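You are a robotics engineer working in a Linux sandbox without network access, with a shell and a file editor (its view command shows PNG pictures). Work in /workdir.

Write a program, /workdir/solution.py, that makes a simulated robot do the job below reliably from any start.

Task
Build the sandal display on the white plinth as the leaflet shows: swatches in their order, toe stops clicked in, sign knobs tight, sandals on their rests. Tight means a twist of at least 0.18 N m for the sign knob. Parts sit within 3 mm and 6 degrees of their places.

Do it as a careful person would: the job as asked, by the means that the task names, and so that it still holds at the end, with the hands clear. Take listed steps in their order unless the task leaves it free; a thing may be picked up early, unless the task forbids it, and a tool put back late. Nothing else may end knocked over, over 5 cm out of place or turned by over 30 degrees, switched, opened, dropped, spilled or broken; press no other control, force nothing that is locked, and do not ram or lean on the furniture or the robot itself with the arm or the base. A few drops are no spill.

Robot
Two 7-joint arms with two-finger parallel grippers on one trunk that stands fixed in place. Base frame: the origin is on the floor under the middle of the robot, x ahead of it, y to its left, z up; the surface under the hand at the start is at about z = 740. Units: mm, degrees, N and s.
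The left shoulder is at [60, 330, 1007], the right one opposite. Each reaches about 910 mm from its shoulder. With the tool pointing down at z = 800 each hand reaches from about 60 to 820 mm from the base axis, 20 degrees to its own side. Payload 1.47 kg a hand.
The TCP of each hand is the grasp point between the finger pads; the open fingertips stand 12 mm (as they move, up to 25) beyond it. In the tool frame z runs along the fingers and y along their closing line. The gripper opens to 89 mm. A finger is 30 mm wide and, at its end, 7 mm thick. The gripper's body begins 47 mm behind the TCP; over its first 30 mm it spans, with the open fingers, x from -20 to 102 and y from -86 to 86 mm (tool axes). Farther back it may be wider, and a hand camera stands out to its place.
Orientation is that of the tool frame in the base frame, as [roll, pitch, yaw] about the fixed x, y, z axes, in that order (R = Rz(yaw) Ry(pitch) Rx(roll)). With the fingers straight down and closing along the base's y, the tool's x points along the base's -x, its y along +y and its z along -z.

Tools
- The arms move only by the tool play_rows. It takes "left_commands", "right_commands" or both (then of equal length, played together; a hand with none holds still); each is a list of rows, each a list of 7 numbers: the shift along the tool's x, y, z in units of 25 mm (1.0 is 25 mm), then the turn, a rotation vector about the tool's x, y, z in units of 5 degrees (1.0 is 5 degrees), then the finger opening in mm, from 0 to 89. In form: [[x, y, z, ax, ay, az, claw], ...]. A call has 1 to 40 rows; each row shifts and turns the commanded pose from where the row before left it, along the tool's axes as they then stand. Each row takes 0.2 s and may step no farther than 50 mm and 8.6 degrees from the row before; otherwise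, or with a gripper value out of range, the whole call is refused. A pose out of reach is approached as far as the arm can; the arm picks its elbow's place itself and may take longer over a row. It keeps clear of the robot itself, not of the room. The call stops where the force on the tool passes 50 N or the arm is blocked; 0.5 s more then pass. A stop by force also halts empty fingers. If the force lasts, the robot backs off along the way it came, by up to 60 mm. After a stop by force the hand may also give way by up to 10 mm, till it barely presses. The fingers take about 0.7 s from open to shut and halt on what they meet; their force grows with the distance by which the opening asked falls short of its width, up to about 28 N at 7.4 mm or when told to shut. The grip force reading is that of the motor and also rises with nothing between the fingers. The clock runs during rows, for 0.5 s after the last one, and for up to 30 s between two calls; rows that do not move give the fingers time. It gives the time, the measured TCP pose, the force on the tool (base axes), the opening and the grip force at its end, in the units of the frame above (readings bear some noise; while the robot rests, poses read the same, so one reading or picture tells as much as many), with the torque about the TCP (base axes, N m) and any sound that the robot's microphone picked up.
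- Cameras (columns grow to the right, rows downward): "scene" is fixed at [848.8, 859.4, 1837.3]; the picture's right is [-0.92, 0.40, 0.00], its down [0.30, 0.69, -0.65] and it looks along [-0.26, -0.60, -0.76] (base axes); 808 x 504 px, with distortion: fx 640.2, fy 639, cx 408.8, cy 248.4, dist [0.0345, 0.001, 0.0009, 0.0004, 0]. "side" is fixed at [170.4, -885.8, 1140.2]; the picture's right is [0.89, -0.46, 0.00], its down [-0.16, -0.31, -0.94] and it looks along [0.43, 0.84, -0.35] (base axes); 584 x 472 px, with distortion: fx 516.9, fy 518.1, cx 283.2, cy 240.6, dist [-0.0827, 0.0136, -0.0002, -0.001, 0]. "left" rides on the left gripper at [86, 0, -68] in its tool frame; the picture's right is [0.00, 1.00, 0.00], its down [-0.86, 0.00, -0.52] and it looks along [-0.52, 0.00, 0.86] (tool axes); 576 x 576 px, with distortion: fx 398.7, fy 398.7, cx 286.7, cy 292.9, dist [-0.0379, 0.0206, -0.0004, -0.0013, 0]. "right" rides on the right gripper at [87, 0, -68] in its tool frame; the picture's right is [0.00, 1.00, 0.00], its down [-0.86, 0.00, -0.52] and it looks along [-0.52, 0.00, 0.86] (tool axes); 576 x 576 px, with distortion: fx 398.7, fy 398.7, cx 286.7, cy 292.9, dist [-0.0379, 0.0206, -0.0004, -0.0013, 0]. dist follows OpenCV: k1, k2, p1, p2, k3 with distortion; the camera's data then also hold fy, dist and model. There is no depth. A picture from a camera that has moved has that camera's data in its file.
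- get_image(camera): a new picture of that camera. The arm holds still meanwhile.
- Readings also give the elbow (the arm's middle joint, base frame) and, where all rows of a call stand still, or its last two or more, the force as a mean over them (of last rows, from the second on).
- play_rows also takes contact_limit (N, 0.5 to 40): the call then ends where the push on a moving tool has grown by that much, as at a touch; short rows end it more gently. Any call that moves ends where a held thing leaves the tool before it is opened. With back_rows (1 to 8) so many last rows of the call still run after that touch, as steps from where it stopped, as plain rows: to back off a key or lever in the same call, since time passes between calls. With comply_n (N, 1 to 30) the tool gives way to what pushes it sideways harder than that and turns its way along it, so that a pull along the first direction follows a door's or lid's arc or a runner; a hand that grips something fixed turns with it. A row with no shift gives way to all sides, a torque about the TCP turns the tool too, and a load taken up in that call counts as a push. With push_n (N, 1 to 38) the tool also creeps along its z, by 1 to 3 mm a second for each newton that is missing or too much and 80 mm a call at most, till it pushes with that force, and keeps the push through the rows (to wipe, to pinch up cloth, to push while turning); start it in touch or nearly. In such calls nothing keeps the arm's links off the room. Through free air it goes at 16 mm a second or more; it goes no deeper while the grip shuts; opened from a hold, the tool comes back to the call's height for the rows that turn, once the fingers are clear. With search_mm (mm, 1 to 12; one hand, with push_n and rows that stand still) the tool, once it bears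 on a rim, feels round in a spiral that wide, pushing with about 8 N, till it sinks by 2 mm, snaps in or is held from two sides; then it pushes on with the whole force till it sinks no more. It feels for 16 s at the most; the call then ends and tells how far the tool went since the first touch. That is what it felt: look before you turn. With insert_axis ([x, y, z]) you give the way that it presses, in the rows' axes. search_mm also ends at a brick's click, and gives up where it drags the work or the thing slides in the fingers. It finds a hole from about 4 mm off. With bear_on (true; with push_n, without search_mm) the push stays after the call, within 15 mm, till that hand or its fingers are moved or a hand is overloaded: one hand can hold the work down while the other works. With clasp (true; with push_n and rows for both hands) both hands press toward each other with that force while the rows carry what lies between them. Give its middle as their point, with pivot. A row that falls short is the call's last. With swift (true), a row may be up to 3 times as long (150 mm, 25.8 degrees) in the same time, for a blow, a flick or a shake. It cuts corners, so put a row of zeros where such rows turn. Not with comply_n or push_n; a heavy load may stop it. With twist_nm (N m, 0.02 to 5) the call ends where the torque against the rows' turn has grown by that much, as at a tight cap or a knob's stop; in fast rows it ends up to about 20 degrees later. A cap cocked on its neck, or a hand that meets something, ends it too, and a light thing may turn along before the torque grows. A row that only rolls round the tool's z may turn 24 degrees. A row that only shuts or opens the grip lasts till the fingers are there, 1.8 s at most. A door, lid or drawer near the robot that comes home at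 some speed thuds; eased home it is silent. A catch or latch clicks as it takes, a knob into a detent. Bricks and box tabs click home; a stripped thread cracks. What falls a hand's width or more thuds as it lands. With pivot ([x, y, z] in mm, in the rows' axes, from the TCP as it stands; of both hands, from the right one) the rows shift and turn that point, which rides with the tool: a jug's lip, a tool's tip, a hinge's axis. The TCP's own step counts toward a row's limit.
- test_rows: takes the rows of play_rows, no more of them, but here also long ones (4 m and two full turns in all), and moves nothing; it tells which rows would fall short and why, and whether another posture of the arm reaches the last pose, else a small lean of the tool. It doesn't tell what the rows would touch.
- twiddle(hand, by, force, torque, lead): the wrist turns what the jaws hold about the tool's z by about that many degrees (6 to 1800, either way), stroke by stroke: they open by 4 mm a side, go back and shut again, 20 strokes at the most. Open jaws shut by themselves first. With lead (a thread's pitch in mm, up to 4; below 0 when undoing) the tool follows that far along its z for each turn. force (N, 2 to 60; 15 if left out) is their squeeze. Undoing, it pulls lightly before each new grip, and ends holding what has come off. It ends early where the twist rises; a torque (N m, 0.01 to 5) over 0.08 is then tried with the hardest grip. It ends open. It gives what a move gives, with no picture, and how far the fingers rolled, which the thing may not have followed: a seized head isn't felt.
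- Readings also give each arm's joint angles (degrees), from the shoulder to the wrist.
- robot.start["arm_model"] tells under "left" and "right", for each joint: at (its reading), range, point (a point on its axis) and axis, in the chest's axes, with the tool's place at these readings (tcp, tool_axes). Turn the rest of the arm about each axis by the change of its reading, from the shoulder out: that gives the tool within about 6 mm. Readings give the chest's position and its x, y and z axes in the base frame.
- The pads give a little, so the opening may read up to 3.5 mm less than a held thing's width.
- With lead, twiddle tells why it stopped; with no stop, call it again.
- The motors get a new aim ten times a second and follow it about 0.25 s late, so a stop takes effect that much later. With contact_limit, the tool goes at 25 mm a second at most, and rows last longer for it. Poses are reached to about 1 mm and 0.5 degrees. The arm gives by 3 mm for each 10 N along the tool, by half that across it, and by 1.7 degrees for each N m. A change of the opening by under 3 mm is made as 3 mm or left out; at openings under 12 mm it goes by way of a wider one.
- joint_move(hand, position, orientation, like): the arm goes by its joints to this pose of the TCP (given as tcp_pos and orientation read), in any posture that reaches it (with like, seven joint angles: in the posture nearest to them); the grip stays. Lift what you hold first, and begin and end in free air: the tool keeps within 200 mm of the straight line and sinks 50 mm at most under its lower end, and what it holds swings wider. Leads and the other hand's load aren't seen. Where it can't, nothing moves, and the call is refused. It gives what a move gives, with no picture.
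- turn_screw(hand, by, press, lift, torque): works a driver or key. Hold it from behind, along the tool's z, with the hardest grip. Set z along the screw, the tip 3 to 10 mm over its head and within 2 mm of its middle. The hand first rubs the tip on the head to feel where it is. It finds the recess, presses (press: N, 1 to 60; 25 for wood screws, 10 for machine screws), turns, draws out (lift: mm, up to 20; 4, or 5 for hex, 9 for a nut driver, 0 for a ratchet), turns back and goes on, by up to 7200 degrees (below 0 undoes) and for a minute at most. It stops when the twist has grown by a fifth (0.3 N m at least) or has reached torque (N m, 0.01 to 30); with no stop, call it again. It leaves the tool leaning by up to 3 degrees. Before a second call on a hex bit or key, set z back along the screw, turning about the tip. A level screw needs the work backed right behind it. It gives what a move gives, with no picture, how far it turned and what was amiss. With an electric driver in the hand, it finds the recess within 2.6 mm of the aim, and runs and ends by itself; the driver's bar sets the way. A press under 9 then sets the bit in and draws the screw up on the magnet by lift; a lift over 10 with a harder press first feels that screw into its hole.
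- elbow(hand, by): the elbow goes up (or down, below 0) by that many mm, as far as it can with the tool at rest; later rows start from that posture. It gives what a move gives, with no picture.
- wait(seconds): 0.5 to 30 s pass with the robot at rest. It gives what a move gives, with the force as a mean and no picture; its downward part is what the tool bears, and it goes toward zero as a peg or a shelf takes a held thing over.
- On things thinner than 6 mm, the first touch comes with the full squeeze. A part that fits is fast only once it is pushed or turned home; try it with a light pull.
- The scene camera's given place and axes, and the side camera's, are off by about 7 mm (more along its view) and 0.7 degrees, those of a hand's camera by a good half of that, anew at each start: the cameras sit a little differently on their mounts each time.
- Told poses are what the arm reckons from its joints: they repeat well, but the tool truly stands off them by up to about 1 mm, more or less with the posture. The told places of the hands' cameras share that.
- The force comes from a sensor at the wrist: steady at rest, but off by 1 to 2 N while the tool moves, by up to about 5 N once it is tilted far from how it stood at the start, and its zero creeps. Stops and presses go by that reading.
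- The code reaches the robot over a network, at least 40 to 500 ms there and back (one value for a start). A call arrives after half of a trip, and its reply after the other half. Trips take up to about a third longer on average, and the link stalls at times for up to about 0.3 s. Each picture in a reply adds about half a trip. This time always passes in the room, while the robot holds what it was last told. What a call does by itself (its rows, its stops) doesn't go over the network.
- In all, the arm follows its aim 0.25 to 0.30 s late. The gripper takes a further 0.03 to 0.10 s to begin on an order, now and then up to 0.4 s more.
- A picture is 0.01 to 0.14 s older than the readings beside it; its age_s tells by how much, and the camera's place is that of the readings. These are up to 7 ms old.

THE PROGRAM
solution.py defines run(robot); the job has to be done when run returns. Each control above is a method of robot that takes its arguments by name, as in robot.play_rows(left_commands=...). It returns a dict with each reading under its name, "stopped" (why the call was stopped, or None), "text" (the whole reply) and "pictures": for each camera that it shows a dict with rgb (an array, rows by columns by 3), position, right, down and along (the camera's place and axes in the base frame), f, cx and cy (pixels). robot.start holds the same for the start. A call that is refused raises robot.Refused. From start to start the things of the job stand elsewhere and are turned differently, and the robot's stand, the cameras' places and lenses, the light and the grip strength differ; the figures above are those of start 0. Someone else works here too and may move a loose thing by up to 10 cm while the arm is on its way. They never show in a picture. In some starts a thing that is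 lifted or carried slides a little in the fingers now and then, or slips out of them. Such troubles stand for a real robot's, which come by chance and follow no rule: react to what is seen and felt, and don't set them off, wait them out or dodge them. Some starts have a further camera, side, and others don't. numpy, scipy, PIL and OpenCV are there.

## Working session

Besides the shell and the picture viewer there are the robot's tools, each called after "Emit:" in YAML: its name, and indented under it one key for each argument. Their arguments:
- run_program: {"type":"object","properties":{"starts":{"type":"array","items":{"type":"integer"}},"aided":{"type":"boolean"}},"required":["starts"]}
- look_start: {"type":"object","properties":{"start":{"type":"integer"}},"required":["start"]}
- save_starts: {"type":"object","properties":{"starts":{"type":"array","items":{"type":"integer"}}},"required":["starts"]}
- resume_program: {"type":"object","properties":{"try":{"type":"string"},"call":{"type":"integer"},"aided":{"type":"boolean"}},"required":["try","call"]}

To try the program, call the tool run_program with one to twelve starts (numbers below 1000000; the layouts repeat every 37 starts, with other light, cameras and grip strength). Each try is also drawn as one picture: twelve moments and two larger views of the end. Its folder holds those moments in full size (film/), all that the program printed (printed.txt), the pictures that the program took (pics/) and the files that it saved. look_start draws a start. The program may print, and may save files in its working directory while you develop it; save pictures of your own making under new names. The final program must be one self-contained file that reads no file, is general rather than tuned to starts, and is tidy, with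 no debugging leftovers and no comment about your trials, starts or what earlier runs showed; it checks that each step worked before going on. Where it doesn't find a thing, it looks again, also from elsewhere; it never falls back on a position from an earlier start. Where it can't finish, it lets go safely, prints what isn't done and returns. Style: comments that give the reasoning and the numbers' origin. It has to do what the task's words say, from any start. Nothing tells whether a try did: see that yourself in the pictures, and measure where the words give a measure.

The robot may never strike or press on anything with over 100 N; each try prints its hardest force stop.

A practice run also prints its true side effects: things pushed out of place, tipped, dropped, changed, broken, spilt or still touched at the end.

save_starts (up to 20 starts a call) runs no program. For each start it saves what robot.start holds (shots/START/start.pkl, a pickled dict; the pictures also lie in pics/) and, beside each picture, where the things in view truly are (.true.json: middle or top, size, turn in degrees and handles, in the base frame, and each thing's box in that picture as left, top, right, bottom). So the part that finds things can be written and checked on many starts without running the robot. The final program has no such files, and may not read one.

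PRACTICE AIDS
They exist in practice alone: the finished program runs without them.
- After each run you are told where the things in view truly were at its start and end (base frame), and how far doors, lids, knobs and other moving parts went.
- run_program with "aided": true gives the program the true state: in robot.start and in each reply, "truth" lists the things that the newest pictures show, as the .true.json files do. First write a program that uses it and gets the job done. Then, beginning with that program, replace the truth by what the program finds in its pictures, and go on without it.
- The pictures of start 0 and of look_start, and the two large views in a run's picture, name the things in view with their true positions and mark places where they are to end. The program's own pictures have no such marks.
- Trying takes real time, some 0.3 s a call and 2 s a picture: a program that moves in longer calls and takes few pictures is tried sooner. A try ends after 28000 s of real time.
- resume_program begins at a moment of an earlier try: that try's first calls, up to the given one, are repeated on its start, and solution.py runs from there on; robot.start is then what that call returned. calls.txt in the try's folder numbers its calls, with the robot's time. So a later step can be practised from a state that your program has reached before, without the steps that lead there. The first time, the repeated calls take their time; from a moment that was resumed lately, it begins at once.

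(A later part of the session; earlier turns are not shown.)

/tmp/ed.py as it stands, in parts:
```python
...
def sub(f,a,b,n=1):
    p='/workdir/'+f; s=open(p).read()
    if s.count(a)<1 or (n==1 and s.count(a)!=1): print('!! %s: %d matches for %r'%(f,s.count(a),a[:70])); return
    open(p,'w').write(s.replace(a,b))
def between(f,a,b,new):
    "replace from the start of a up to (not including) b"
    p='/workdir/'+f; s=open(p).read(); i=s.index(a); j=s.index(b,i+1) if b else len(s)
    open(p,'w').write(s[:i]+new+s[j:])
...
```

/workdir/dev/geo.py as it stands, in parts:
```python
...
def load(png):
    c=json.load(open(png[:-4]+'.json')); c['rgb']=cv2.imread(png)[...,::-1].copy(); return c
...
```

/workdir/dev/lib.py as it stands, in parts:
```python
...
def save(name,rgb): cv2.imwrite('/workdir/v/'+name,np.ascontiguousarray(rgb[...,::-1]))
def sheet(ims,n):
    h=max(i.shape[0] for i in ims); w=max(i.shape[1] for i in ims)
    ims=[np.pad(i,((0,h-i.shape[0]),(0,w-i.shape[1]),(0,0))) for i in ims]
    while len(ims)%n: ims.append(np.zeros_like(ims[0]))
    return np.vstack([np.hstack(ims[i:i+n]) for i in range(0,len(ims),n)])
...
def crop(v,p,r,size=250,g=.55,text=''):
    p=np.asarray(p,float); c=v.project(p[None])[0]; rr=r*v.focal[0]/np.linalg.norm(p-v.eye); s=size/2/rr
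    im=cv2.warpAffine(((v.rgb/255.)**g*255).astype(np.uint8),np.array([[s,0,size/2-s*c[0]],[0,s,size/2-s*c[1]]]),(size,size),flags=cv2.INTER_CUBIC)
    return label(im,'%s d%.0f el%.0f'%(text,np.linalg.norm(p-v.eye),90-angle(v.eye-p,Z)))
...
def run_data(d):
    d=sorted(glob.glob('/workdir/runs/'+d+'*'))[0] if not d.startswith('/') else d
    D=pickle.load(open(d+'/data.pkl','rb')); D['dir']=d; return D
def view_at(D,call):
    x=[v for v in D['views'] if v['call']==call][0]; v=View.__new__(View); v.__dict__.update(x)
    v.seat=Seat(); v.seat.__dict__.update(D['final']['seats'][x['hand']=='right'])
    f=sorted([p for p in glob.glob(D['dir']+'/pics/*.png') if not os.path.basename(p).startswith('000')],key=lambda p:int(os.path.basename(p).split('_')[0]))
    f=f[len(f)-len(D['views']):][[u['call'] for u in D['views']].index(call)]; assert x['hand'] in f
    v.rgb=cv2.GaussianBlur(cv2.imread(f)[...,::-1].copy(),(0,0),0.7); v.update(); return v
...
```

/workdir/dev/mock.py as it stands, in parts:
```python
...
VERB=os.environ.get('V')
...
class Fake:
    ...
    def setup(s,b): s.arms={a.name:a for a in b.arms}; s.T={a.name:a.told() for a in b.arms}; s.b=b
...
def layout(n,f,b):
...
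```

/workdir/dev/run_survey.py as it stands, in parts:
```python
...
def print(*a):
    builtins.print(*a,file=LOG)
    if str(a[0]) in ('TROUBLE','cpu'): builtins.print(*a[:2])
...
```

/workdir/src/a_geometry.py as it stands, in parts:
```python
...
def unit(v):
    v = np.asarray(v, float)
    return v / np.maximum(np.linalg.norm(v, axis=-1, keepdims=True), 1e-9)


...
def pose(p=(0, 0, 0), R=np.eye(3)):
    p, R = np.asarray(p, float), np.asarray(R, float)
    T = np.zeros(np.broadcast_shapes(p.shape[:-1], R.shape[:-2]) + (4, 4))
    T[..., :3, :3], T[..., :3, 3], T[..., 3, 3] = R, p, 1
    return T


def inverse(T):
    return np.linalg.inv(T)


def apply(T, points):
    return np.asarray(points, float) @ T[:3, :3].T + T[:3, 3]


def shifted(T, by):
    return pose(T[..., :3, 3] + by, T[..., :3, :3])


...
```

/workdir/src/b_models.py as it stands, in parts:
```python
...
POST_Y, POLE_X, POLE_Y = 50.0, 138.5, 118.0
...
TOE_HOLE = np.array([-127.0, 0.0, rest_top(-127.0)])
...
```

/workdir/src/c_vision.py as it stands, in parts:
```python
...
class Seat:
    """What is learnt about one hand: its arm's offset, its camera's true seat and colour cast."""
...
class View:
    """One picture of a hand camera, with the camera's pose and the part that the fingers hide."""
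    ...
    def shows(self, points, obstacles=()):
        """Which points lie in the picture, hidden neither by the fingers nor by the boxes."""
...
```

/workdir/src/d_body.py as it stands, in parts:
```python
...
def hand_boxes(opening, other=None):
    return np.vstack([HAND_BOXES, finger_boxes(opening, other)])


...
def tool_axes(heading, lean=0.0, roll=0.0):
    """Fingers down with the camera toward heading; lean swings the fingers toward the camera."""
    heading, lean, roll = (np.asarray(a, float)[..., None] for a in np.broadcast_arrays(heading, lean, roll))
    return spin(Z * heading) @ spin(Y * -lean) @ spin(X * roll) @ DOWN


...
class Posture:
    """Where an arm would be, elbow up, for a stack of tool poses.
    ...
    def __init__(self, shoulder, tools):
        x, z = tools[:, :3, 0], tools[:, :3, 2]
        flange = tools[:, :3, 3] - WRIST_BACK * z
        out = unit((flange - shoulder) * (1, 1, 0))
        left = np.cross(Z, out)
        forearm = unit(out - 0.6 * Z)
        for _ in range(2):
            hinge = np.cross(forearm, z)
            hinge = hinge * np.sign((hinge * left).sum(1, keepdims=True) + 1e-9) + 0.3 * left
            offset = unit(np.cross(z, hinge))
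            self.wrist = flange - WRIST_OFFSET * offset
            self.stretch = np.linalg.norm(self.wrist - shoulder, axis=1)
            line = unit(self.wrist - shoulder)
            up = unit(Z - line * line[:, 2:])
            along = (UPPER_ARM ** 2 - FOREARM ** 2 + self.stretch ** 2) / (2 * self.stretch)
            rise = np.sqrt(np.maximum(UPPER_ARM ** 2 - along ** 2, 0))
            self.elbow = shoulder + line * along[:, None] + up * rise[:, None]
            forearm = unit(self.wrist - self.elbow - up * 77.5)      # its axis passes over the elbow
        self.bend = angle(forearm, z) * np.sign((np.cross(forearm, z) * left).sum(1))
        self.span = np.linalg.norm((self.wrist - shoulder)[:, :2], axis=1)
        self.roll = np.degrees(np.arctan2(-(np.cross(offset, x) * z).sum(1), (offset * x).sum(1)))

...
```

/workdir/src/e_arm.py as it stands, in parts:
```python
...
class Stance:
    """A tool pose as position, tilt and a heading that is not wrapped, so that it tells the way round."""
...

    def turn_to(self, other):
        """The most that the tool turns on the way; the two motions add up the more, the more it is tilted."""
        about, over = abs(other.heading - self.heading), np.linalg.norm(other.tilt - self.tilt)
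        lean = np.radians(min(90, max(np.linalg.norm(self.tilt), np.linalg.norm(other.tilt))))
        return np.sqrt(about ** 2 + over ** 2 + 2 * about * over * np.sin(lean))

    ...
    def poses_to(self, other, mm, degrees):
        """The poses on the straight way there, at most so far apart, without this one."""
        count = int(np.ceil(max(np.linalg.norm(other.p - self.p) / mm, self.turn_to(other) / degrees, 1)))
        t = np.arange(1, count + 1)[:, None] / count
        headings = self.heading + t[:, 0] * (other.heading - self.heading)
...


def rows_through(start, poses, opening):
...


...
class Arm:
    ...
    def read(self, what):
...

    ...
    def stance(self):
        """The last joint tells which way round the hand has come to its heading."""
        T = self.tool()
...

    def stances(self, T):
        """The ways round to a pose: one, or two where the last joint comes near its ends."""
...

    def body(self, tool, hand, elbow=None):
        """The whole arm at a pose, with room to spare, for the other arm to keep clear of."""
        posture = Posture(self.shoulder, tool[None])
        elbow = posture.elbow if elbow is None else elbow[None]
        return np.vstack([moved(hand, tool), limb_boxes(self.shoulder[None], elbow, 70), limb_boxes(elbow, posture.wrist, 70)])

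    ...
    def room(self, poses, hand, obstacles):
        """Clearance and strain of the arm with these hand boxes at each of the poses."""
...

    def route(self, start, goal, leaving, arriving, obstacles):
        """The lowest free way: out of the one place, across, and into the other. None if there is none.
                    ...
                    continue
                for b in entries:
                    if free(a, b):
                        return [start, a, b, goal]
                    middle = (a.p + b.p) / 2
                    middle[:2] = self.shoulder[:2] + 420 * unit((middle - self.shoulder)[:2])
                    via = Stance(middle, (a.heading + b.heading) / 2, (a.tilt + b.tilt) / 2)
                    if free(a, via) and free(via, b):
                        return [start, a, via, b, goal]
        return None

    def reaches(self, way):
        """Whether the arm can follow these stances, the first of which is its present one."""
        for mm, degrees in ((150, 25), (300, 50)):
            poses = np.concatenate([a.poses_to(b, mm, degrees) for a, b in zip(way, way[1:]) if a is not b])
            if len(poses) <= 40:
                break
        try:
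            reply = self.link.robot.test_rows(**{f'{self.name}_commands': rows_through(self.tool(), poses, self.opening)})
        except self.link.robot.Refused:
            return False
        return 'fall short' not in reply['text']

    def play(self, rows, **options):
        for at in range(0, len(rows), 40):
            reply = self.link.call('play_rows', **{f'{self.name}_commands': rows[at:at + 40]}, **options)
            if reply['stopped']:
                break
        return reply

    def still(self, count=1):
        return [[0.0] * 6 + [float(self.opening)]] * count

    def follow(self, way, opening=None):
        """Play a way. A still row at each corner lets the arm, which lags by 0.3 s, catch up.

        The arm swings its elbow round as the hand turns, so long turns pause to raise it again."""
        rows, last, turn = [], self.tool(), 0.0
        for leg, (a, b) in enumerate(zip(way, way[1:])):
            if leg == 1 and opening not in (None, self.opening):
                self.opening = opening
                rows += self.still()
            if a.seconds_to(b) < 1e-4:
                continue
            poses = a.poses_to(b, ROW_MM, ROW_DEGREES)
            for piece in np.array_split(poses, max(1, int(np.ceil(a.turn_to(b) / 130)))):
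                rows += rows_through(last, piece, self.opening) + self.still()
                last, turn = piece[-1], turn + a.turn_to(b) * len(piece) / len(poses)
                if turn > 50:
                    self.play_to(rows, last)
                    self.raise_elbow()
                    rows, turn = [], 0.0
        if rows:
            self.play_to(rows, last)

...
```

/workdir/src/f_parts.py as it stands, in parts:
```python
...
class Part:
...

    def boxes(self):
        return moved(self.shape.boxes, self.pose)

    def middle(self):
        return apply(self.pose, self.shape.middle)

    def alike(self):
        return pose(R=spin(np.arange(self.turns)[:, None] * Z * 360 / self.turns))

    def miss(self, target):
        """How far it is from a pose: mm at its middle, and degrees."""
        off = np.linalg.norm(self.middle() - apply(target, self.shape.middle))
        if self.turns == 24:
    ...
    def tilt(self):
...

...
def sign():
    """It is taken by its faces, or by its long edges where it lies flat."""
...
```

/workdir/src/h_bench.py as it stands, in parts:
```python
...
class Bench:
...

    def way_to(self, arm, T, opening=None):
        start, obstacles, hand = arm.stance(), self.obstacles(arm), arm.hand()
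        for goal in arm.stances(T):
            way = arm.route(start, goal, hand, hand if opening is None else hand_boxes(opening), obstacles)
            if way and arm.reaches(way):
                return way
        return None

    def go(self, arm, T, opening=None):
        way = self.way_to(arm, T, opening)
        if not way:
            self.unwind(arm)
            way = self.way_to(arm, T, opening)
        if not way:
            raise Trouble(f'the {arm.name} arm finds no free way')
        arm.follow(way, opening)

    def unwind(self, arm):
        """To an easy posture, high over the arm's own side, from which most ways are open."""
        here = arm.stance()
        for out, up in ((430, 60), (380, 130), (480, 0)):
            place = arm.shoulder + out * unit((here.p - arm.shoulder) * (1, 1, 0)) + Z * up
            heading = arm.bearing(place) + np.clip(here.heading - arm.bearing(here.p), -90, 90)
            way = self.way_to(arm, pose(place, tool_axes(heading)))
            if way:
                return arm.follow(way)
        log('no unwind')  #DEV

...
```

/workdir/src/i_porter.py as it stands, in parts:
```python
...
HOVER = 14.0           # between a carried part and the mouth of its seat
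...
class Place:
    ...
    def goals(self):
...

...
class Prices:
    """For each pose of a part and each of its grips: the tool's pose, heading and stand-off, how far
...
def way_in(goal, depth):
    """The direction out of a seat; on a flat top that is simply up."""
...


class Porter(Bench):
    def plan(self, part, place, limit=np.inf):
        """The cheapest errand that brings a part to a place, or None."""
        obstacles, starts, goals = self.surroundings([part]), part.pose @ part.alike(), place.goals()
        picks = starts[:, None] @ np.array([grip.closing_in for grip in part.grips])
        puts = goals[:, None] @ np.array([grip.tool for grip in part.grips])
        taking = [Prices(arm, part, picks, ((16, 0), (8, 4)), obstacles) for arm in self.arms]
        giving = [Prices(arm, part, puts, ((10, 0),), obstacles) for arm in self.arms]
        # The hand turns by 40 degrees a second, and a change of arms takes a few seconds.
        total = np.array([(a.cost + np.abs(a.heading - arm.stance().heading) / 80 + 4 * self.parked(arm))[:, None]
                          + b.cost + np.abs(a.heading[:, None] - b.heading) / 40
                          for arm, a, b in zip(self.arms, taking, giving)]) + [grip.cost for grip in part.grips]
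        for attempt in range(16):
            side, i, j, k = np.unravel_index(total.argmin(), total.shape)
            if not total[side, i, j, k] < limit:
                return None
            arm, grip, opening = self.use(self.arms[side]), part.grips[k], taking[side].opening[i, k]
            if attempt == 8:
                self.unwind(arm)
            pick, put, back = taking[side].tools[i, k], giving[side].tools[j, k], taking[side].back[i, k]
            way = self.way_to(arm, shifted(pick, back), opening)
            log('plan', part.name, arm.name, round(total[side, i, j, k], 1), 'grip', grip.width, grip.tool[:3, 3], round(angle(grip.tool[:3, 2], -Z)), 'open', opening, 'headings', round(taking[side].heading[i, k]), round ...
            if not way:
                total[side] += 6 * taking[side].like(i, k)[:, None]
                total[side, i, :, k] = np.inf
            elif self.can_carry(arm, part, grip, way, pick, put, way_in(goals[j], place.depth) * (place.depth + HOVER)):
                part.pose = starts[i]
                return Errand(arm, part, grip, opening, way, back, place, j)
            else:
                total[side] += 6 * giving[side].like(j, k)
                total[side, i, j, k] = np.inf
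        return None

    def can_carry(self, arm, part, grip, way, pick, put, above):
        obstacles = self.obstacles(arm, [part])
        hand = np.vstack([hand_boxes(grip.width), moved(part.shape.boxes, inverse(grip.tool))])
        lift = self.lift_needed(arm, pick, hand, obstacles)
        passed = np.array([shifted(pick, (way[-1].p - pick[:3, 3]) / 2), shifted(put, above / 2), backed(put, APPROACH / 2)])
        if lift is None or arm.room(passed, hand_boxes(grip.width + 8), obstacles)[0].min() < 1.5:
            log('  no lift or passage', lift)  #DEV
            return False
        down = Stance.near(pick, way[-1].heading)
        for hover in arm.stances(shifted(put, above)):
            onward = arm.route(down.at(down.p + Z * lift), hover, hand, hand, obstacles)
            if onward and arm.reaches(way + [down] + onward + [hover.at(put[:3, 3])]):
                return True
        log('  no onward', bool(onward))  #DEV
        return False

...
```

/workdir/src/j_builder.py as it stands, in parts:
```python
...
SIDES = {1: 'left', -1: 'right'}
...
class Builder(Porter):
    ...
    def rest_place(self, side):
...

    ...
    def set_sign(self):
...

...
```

View /workdir/v/a.png

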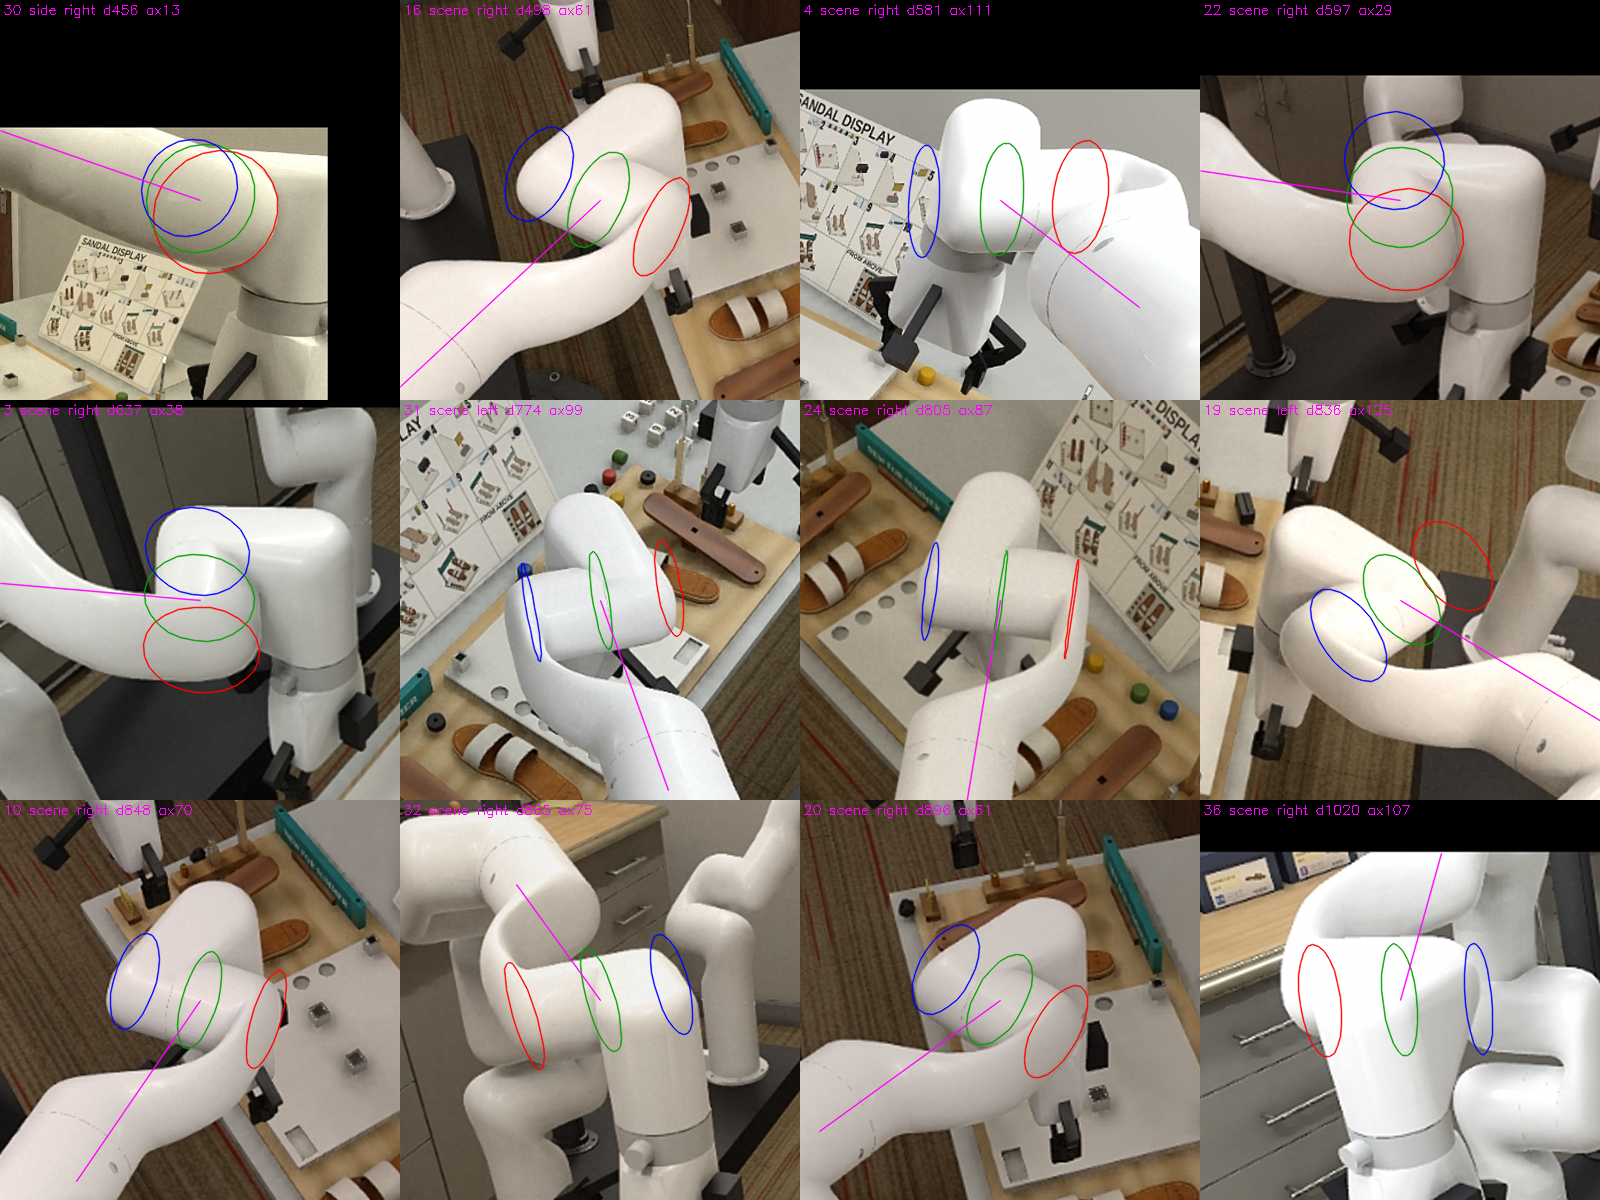

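```bash
cd /workdir; cat /tmp/ed.py; cat > /tmp/e1.py <<'E'
exec(open('/tmp/ed.py').read())
between(Dd,"    def boxes(self):\n        return limb_boxes","@@END","") if 0 else None
s=open(Dd).read()
i=s.index("    def boxes(self):\n        return limb_boxes")
s=s[:i]+'''    def boxes(self):
        """The forearm: 44 mm in radius, and wider along the wrist's hinge, which it holds from one side."""
        return limb_boxes(self.elbow, self.wrist, (78, 44), self.hinge)


def limb_boxes(a, b, half, across=None):
    """One box for each pair of joints a, b, round the link between them, with two half widths."""
    z = unit(b - a)
    x = unit(np.cross(z, Z + 1e-3 * X if across is None else np.cross(across, z)))
    half = np.c_[np.tile(half, (len(a), 1)), np.linalg.norm(b - a, axis=1) / 2 + 0.8 * half[1]]
    return np.stack([(a + b) / 2, half, x, np.cross(z, x), z], axis=1)
'''
s=s.replace('''            hinge = hinge * np.sign((hinge * left).sum(1, keepdims=True) + 1e-9) + 0.3 * left
            offset = unit(np.cross(z, hinge))
''','''            hinge = hinge * np.sign((hinge * left).sum(1, keepdims=True) + 1e-9) + 0.3 * left
            offset = unit(np.cross(z, hinge))
            self.hinge = np.cross(offset, z)
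''')
open(Dd,'w').write(s)
sub(Ee,"limb_boxes(self.shoulder[None], elbow, 70), limb_boxes(elbow, posture.wrist, 70)])","limb_boxes(self.shoulder[None], elbow, (70, 70)),\n                          limb_boxes(elbow, posture.wrist, (78, 70))])")
sub(Ee,'''    def turn_to(self, other):''','''    def vector(self):
        """A degree counts as 3 mm: what it moves the hand's body, which lies some 170 mm behind the TCP."""
        return np.r_[self.p, 3 * self.heading, 3 * self.tilt[:2]]

    @staticmethod
    def of(vector):
        return Stance(vector[:3], vector[3] / 3, np.r_[vector[4:] / 3, 0])

    def turn_to(self, other):''')
sub(Ee,'''                        return [start, a, via, b, goal]
        return None
''','''                        return [start, a, via, b, goal]
        return None

    def detour(self, start, goal, leaving, arriving, obstacles, tries):
        """A way where the plain ones are blocked: two random trees grow from its ends till they meet."""
        ends = np.array([start.vector(), goal.vector()])
        tight = np.array([self.room(end.poses_to(end, 1, 1), hand, obstacles)[0]
                          for end, hand in ((start, leaving), (goal, arriving))])

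        def advance(a, b):
            """The last free point on the straight way from a to b. The room asked for grows away from the ends."""
            poses = Stance.of(a).poses_to(Stance.of(b), 10, 3.5)
            points = np.linspace(a, b, len(poses) + 1)
            need = np.minimum(9, tight - 0.7 + 0.1 * np.linalg.norm(points[1:] - ends[:, None], axis=2)).min(0)
            gaps, strain = self.room(poses, leaving if (a == ends[0]).all() else arriving, obstacles)
            return points[np.cumprod((gaps >= need) & np.isfinite(strain)).sum()]

        def grow(tree, toward):
            """A tree is a list of ways from its root; this adds one and returns it."""
            way = tree[np.linalg.norm([way[-1] - toward for way in tree], axis=1).argmin()]
            point = advance(way[-1], toward)
            if (point != way[-1]).any() and (way is not trees[0][0] or fingers_fit(point)):
                tree.append(way + [point])
                return tree[-1]
            return way

        def fingers_fit(point):
            return self.room(Stance.of(point).poses_to(Stance.of(point), 1, 1), arriving, obstacles)[0][0] > 4

        trees, dice = [[[end]] for end in ends], np.random.default_rng(tries)
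        for k in range(tries):
            own, other = trees[k % 2], trees[1 - k % 2]
            near = own[dice.integers(len(own))][-1] if dice.random() < 0.7 else dice.dirichlet((1, 1)) @ ends
            first = grow(own, near + dice.normal((0, 0, 30, 0, 0, 0), (70, 70, 50, 60, 35, 35)) * dice.uniform(0.4, 1.6))
            second = grow(other, first[-1])
            if (first[-1] == second[-1]).all():
                points = (first + second[-2::-1])[::1 if k % 2 == 0 else -1]
                way = points[:2]
                while way[-1] is not points[-1]:               # leave out every corner that can be cut
                    at = next(i for i, point in enumerate(points) if point is way[-1])
                    way.append(next((point for point in points[:at + 1:-1] if (advance(way[-1], point) == point).all()),
                                    points[at + 1]))
                return [Stance.of(point) for point in way]
        return None
''')
sub(Ee,"rows += rows_through(last, piece, self.opening) + self.still()\n                last","rows += rows_through(last, piece, self.opening) + self.still(2)\n                last")
sub(Ee,"A still row at each corner lets the arm","Still rows at each corner let the arm")
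sub(H,'''    def way_to(self, arm, T, opening=None):
        start, obstacles, hand = arm.stance(), self.obstacles(arm), arm.hand()
        for goal in arm.stances(T):
            way = arm.route(start, goal, hand, hand if opening is None else hand_boxes(opening), obstacles)
''','''    def way_to(self, arm, T, opening=None, tries=0):
        start, obstacles, hand = arm.stance(), self.obstacles(arm), arm.hand()
        for goal in arm.stances(T):
            ends = start, goal, hand, hand if opening is None else hand_boxes(opening), obstacles
            way = arm.route(*ends) or arm.detour(*ends, tries)
''')
sub(H,'''        way = self.way_to(arm, T, opening)
        if not way:
            self.unwind(arm)
            way = self.way_to(arm, T, opening)
''','''        way = self.way_to(arm, T, opening, 1000)
        if not way:
            self.unwind(arm)
            way = self.way_to(arm, T, opening, 2000)
''')
sub(H,"way = self.way_to(arm, pose(place, tool_axes(heading)))","way = self.way_to(arm, pose(place, tool_axes(heading)), tries=600)")
sub(I,"way = self.way_to(arm, shifted(pick, back), opening)","tries = 200 if attempt > 2 else 0\n            way = self.way_to(arm, shifted(pick, back), opening, tries)")
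sub(I,"way_in(goals[j], place.depth) * (place.depth + HOVER)):","way_in(goals[j], place.depth) * (place.depth + HOVER), tries):")
sub(I,"way, pick, put, above):","way, pick, put, above, tries):")
sub(I,"            onward = arm.route(down.at(down.p + Z * lift), hover, hand, hand, obstacles)\n","            ends = down.at(down.p + Z * lift), hover, hand, hand, obstacles\n            onward = arm.route(*ends) or arm.detour(*ends, tries)\n")
E
python /tmp/e1.py; export OMP_NUM_THREADS=1; (V=1 timeout 550 python dev/mock.py 30 35 6 > /tmp/a.txt 2>&1 & V=1 timeout 550 python dev/mock.py 31 32 > /tmp/b.txt 2>&1; wait); grep -n "FAILED\|^[0-9]\|unseen\|Error" /tmp/a.txt /tmp/b.txt | cut -c1-260
```

```text
import sys
def sub(f,a,b,n=1):
    p='/workdir/'+f; s=open(p).read()
    if s.count(a)<1 or (n==1 and s.count(a)!=1): print('!! %s: %d matches for %r'%(f,s.count(a),a[:70])); return
    open(p,'w').write(s.replace(a,b))
def between(f,a,b,new):
    "replace from the start of a up to (not including) b"
    p='/workdir/'+f; s=open(p).read(); i=s.index(a); j=s.index(b,i+1) if b else len(s)
    open(p,'w').write(s[:i]+new+s[j:])
B,C,Dd,Ee,F,H,I,J=['src/'+x+'.py' for x in 'b_models c_vision d_body e_arm f_parts h_bench i_porter j_builder'.split()]
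/tmp/a.txt:169:30 [595.  45.] cpu 31 t 700 calls 426 22 blswR reswR grswR blswR blswR yeswR tihoR tihoR tic shpoL lopoR shreL shreR tostL tostR sipoL sipoR sig siknL siknL lesaL risaR
/tmp/a.txt:312:35 [595. -55.] cpu 27 t 682 calls 406 22 blswR reswR reswR grswR blswR yeswR tihoR tihoR tic shpoL lopoR shreL shreR tostL tostR sipoL sipoR sig siknL siknL lesaL risaR
/tmp/a.txt:590:   FAILED sign no grip brings the sign to its place
/tmp/a.txt:617:6 [595.  -5.] cpu 47 t 661 calls 533 21 blswR reswR grswR blswR blswL blswL yeswR tihoR tic shpoL lopoR shreL shreR tostL tostR sipoL sipoR siknL siknL lesaL risaR
/tmp/b.txt:148:31 [ 545. -105.] cpu 43 t 725 calls 424 24 blswR reswR grswR grswL grswL blswR blswR yeswR tihoR tihoR tic shpoR lopoR shreR shreR tostL tostR sipoL sipoR sig siknL siknR lesaL risaR
/tmp/b.txt:339:32 [595.  45.] cpu 64 t 815 calls 492 26 blswR blswL blswL reswR reswL grswR blswR blswR yeswR tihoR tihoR tihoR tic shpoL lopoR shreL shreR tostL tostR sipoL sipoR sig siknL siknL lesaL risaR
```

```bash
cd /workdir; sed -n 440,470p /tmp/a.txt | cut -c1-170; python - <<'E'
import json,glob
for x in glob.glob('/workdir/shots/6/pics/*.true.json'):
    print(x,[t for t in json.load(open(x))['things'] if t['name']=='display sign'])
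E
grep -n "sign" /tmp/a.txt | tail -130 | head -12; python - <<'E'
exec(open('/workdir/dev/lib.py').read())
ims=[]
for n in (6,4):
  S=pickle.load(open(f'/workdir/shots/{n}/start.pkl','rb'))
  for cam,p in S['pictures'].items():
    v=View(p,pose((0,0,-5000)),89,Seat()); v.open[:]=1; pt=np.array((720,327,777) if n==6 else (714,406,752))
    if v.shows(pt[None])[0]: ims.append(crop(v,pt,200,450,0.8,f'{n} {cam}'))
save('a.png',sheet(ims,3))
E
```

```text
      no onward True
    plan sign left 46.2 grip 14 [-0.    9.37 52.  ] 38 open 30.0 headings 113 -104 way True
      no onward False
    plan sign left 47.5 grip 14 [ 0.   62.69 65.98] 30 open 30.0 headings 69 79 way True
      no onward True
    plan sign left 52.3 grip 14 [ -0.   -15.63  58.  ] 38 open 30.0 headings -117 -105 way True
      no onward True
    plan sign left 54.3 grip 14 [ 0.   65.63 64.  ] 38 open 30.0 headings 68 73 way True
      no onward True
    plan sign left 58.4 grip 14 [-0.    9.37 58.  ] 38 open 30.0 headings 113 -104 way True
      no onward False
    plan sign left 60.7 grip 14 [ 0.   65.63 58.  ] 38 open 30.0 headings 67 73 way True
      no onward True
    TROUBLE no grip brings the sign to its place
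    miss sign 364.8 5.0 
    plan sign left 14.5 grip 14 [ 0.   37.69 53.98] 30 open 30.0 headings 67 79 way True
      no onward False
    plan sign left 14.6 grip 14 [ -0.   -15.63  58.  ] 38 open 30.0 headings 112 -105 way True
      no onward False
    plan sign left 20.9 grip 14 [ -0.   -15.63  64.  ] 38 open 30.0 headings 111 -105 way True
      no onward False
    plan sign left 21.0 grip 14 [ 0.   40.63 58.  ] 38 open 30.0 headings 65 74 way True
      no onward True
    plan sign left 27.2 grip 14 [ -0.   -37.69  53.98] 30 open 30.0 headings 106 -101 way True
      no onward True
    plan sign left 27.2 grip 14 [ 0.   40.63 64.  ] 38 open 30.0 headings 65 74 way True
      no onward True
    plan sign left 33.8 grip 14 [ -0.   -15.63  52.  ] 38 open 30.0 headings -117 -106 way True
      no onward True
    plan sign left 34.6 grip 14 [ 0.   62.69 53.98] 30 open 30.0 headings 69 78 way True
      no onward True
/workdir/shots/6/pics/000_side.true.json [{'name': 'display sign', 'centre': [720.0, 327.0, 777.0], 'size': [264.0, 14.0, 56.0], 'yaw': 85.0, 'tilt': 0, 'foot_top_z': [749.0, 805.0], 'box': [153, 177, 216, 227]}]
/workdir/shots/6/pics/000_scene.true.json [{'name': 'display sign', 'centre': [720.0, 327.0, 777.0], 'size': [264.0, 14.0, 56.0], 'yaw': 85.0, 'tilt': 0, 'foot_top_z': [749.0, 805.0], 'box': [249, 291, 340, 440]}]
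/workdir/shots/6/pics/000_right.true.json [{'name': 'display sign', 'centre': [720.0, 327.0, 777.0], 'size': [264.0, 14.0, 56.0], 'yaw': 85.0, 'tilt': 0, 'foot_top_z': [749.0, 805.0]}]
/workdir/shots/6/pics/000_left.true.json [{'name': 'display sign', 'centre': [720.0, 327.0, 777.0], 'size': [264.0, 14.0, 56.0], 'yaw': 85.0, 'tilt': 0, 'foot_top_z': [749.0, 805.0], 'box': [311, 370, 524, 417]}]
151:    plan right sign knob left 5.0 grip 27 [-15.54   0.    32.89] 38 open 43.0 headings 23 15 way True
152:    gripped right sign knob 0.0 27 
155:    miss right sign knob 0.0 0.0 
268:    miss left sign pole 299.2 0.0 
269:    plan left sign pole left 7.7 grip 12 [-12.7   0.  132. ] 30 open 28.0 headings -2 13 way True
270:    gripped left sign pole 0.0 12 
273:    miss left sign pole 0.0 0.0 
274:    miss right sign pole 299.2 0.0 
275:    plan right sign pole right 8.4 grip 12 [-12.7   0.  132. ] 30 open 28.0 headings 12 -10 way True
276:    gripped right sign pole 0.0 12 
279:    miss right sign pole 0.0 0.0 
280:    miss sign 340.7 0.0 
```

View /workdir/v/a.png

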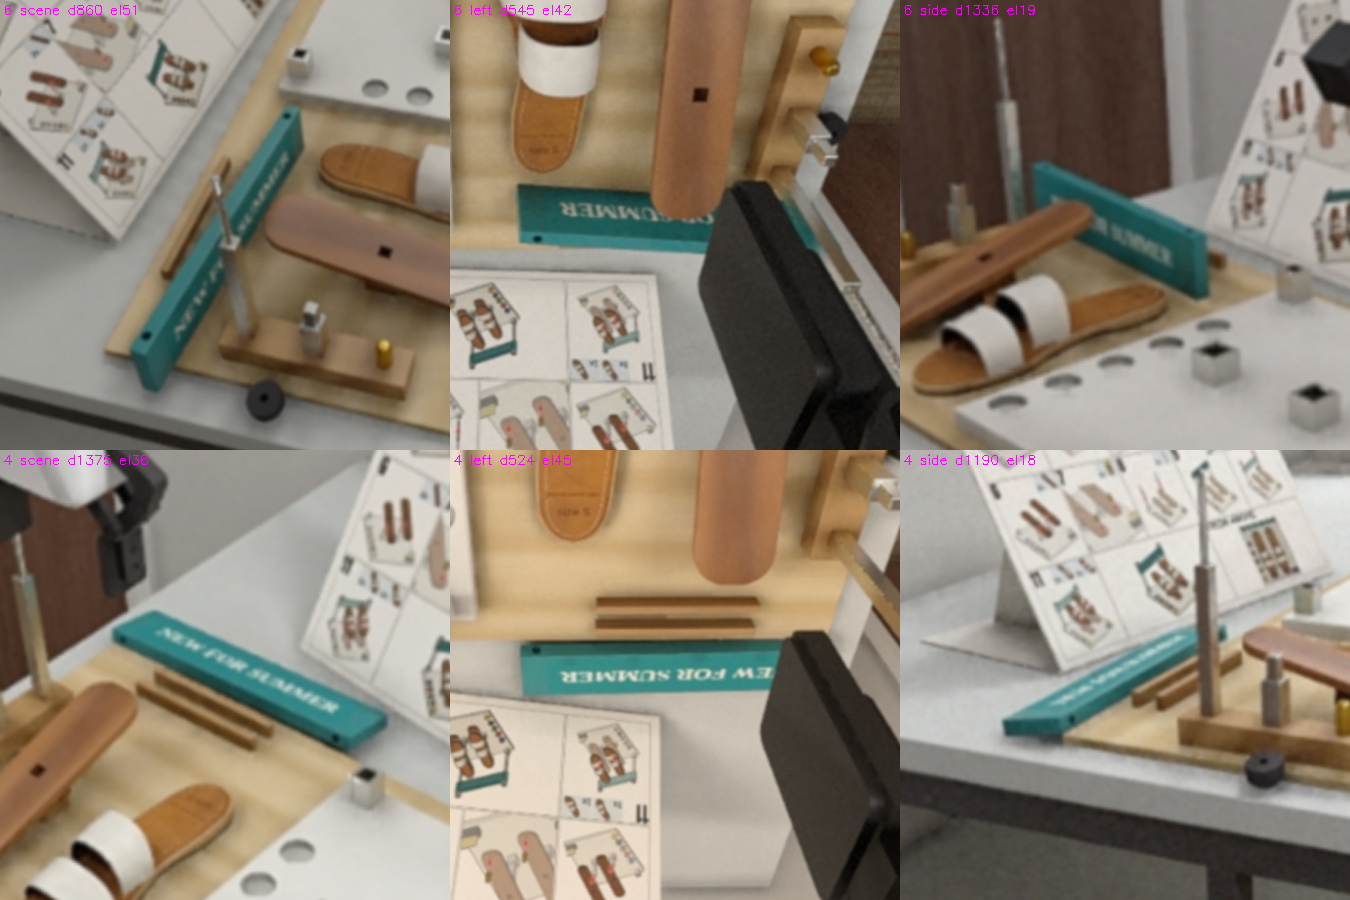

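```bash
cd /workdir; sed -n 278,292p /tmp/a.txt | cut -c1-170; cat > /tmp/t4.py <<'E'
NOMAIN=1
exec(open('/workdir/dev/mock.py').read())
n=6; f=Fake(n); b=Builder(f); f.setup(b); layout(n,f,b)
for s in SIDES:
    b.poles[s].pose=b.kit@pose((POLE_X,s*POLE_Y,0)); b.posts[s].pose=b.kit@pose((0,s*50,0)); b.rests[s].pose=b.rest_place(s).goals()[0]; b.stops[s].pose=b.rests[s].pose@pose(TOE_HOLE)
r=Arm.reaches
def reaches(a,way):
    ok=r(a,way)
    if not ok:
        for x in way: print('      ',x.p,round(x.heading),x.tilt,Posture(a.shoulder,x.poses_to(x,1,1)).stretch)
        sys.exit()
    return ok
Arm.reaches=reaches; VERB=1
b.set_sign()
E
python /tmp/t4.py
```

```text
      seated -3.0 [ 0.  0. -3.] [0. 0. 0.]
    miss right sign pole 0.0 0.0 
    miss sign 340.7 0.0 
    plan sign left 16.6 grip 14 [ 0.   44.45 60.32] 50 open 30.0 headings 64 66 way True
    gripped sign 0.0 14 
      touch 64.5 of 70.5 [0. 0. 0.]
      seated -3.0 [ 0. -0. -3.] [0. 0. 0.]
    miss sign 0.0 0.0 
    miss left sign knob 459.1 0.0 
    plan left sign knob left 6.9 grip 27 [12.62  0.   34.85] 30 open 43.0 headings -3 107 way True
    gripped left sign knob 0.0 27 
      touch 2.5 of 8.5 [0. 0. 0.]
      seated -3.0 [ 0. -0. -3.] [0. 0. 0.]
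    miss left sign knob 0.0 0.0 
    stroke left 20 48 -48
    miss sign 364.8 5.0 
    plan sign left 13.1 grip 14 [ -0.   -15.63  52.  ] 38 open 30.0 headings -117 -106 way True
      no onward False
    plan sign left 16.4 grip 14 [ 0.   37.69 53.98] 30 open 30.0 headings 67 79 way True
      no onward False
    plan sign left 19.4 grip 14 [ -0.   -15.63  58.  ] 38 open 30.0 headings -117 -105 way True
      no onward False
    plan sign left 22.8 grip 14 [ 0.   40.63 58.  ] 38 open 30.0 headings 65 74 way True
       [644.21 202.16 944.09] -121 [ 17.1  -10.38   0.  ] [527.97]
       [644.21 202.16 944.09] -121 [ 17.1  -10.38   0.  ] [527.97]
       [665.27 389.15 944.09] 85 [-37.86   3.31   0.  ] [600.78]
       [725.96 395.07 842.46] 85 [-37.86   3.31   0.  ] [641.92]
       [723.54 367.47 807.  ] 85 [-37.86   3.31   0.  ] [630.44]
       [723.54 367.47 822.  ] 85 [-37.86   3.31   0.  ] [630.79]
       [ 579.77  359.36 1062.  ] 85 [-37.86   3.31   0.  ] [558.66]
       [ 706.01   47.64 1062.  ] 90 [-38.   0.   0.] [631.06]
       [ 733.5    35.63 1042.  ] 90 [-38.   0.   0.] [650.83]
       [733.5   35.63 957.5 ] 90 [-38.   0.   0.] [628.92]
```

```bash
cd /workdir; cat > /tmp/e1.py <<'E'
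exec(open('/tmp/ed.py').read())
sub(I,'''        giving = [Prices(arm, part, puts, ((10, 0),), obstacles) for arm in self.arms]
''','''        giving = [Prices(arm, part, puts, ((10, 0),), obstacles) for arm in self.arms]
        above = np.array([way_in(goal, place.depth) for goal in goals]) * (place.depth + HOVER)
        for arm, prices in zip(self.arms, giving):
            prices.cost += 4 * Posture(arm.shoulder, shifted(puts, above[:, None]).reshape(-1, 4, 4)).strain().reshape(puts.shape[:2])
''')
sub(I,"way_in(goals[j], place.depth) * (place.depth + HOVER), tries):","above[j], tries):")
sub(Ee,'''        tight = np.array([self.room(end.poses_to(end, 1, 1), hand, obstacles)[0]
                          for end, hand in ((start, leaving), (goal, arriving))])
''','''        tight, strain = np.stack([self.room(end.poses_to(end, 1, 1), hand, obstacles)
                                  for end, hand in ((start, leaving), (goal, arriving))], axis=1)
        if np.isinf(strain[1]):
            return None
''')
E
python /tmp/e1.py; python /tmp/t4.py | cut -c1-170
```

```text
    miss sign 364.8 5.0 
    plan sign left 18.5 grip 14 [-0.    5.55 60.32] 50 open 30.0 headings -121 -113 way True
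    gripped sign 0.0 14 
      touch 64.5 of 70.5 [0. 0. 0.]
      seated -3.0 [ 0. -0. -3.] [0. 0. 0.]
    miss sign 0.0 0.0 
```

```bash
cd /workdir; cat > /tmp/t5.py <<'E'
exec(open('/workdir/dev/lib.py').read())
print(cv2.__version__, hasattr(cv2,'createLineSegmentDetector'))
ims=[]
for d in sorted(glob.glob('runs/026_*')):
    D=run_data(os.path.basename(d)); K=D['final']['kit']
    for k,(name,c,t,lost,first,last,state) in enumerate(D['drops']):
        calls=[v['call'] for v in D['views'] if first<v['call']<=last]
        print(d[-3:],k,name,apply(inverse(K),c).round(),'tilt',t['tilt'],'yaw',t['yaw'],'lost',apply(inverse(K),lost).round(),calls)
        if 'post' in name or 'pole' in name:
            for c_ in calls[:2]: ims.append(crop(view_at(D,c_),c,130,220,0.8,'%s.%d %s'%(d[-3:],k,name[-4:])))
save('a.png',sheet(ims[:35],7))
E
python /tmp/t5.py
```

```text
4.12.0 True
148 0 long post [  17. -439.   35.] tilt 0 yaw 86.0 lost [ -16. -368.  108.] [104, 107, 110, 113, 117]
148 1 short post [ -5. 409.  23.] tilt 64 yaw 92.0 lost [ 16. 365.  93.] [135, 138, 142, 145, 149]
148 2 right sign pole [  75. -410.   88.] tilt 0 yaw 90.0 lost [  75. -411.  174.] [163, 166, 170, 173, 176]
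148 3 left sign pole [143. 167.   3.] tilt 83 yaw 90.0 lost [120. 202. 164.] [196, 199, 205, 208, 211]
148 4 right shoe rest [ -31. -325.   16.] tilt 4 yaw -180.0 lost [ -31. -325.  117.] [254, 257, 260, 263, 266]
148 5 left sandal [ -59. -226.    9.] tilt 0 yaw 178.0 lost [ -1.  50. 123.] [296, 299, 305, 312, 315]
148 6 sign [161. 215.   4.] tilt 91 yaw -69.0 lost [144. 145. 157.] [341, 345, 350, 353, 356]
151 0 short post [ -5. 407.  23.] tilt 64 yaw 93.0 lost [ 17. 365.  92.] [101, 104, 107, 110, 114]
151 1 long post [ -50. -269.   -7.] tilt 90 yaw -80.0 lost [  15. -320.  109.] [133, 136, 139, 142, 145]
151 2 left sign pole [102. 211.  -3.] tilt 86 yaw -107.0 lost [112. 243. 164.] [163, 166, 170, 173, 176]
151 3 right sign pole [140.   9.  19.] tilt 83 yaw 88.0 lost [ 139. -118.  145.] [194, 197, 201, 204, 207]
151 4 sign [ 83. -35.   8.] tilt 90 yaw -90.0 lost [138.  -0. 247.] [290, 293, 297, 300, 303]
156 0 long post [ -42. -265.   35.] tilt 0 yaw 96.0 lost [ -31. -227.  132.] [97, 100, 104, 107, 110]
156 1 short post [ 32. 242.  15.] tilt 52 yaw 45.0 lost [  6. 140.  92.] [129, 132, 135, 138, 141]
156 2 left sign pole [  63. -531.  -16.] tilt 94 yaw -90.0 lost [138. 119. 143.] [208, 211, 215, 220, 223]
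156 3 ticket [-141.  407.    8.] tilt 6 yaw -90.0 lost [-143.  404.   26.] [291, 294, 297, 300, 303]
156 4 sign [202. 209. -11.] tilt 103 yaw -92.0 lost [145. 130. 246.] [331, 334, 338, 341, 344]
164 0 long post [-121. -375.   -7.] tilt 90 yaw 56.0 lost [ -66. -335.  107.] [124, 127, 130, 133, 136]
164 1 right sign pole [ 166. -440.   -9.] tilt 90 yaw -116.0 lost [  96. -312.  163.] [205, 208, 213, 216, 219]
164 2 left shoe rest [-29. 325.  28.] tilt 10 yaw -179.0 lost [-30. 325. 106.] [278, 281, 284, 287, 290]
164 3 right sandal [   4. -138.   26.] tilt 0 yaw -178.0 lost [ -0. -81. 121.] [313, 316, 320, 323, 326]
164 4 sign [ 74. 302.  12.] tilt 79 yaw -108.0 lost [ 16. 298. 266.] [356, 359, 363, 366, 369]
167 0 right sign pole [  74. -410.   88.] tilt 0 yaw 90.0 lost [  74. -412.  114.] [202, 205, 209, 212, 215]
167 1 left sign pole [-18. 463. -19.] tilt 90 yaw -152.0 lost [ 84. 369. 163.] [233, 236, 240, 243, 246]
167 2 right shoe rest [ -27. -174.   14.] tilt 60 yaw 179.0 lost [ -25. -142.  137.] [319, 322, 326, 329, 333]
167 3 left sandal [19. 53. 47.] tilt 11 yaw 174.0 lost [ -1.  49. 123.] [364, 367, 372, 375, 378]
167 4 sign [123. 312.  -1.] tilt 72 yaw -91.0 lost [ 66. 317. 190.] [407, 410, 413, 416, 419]
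```

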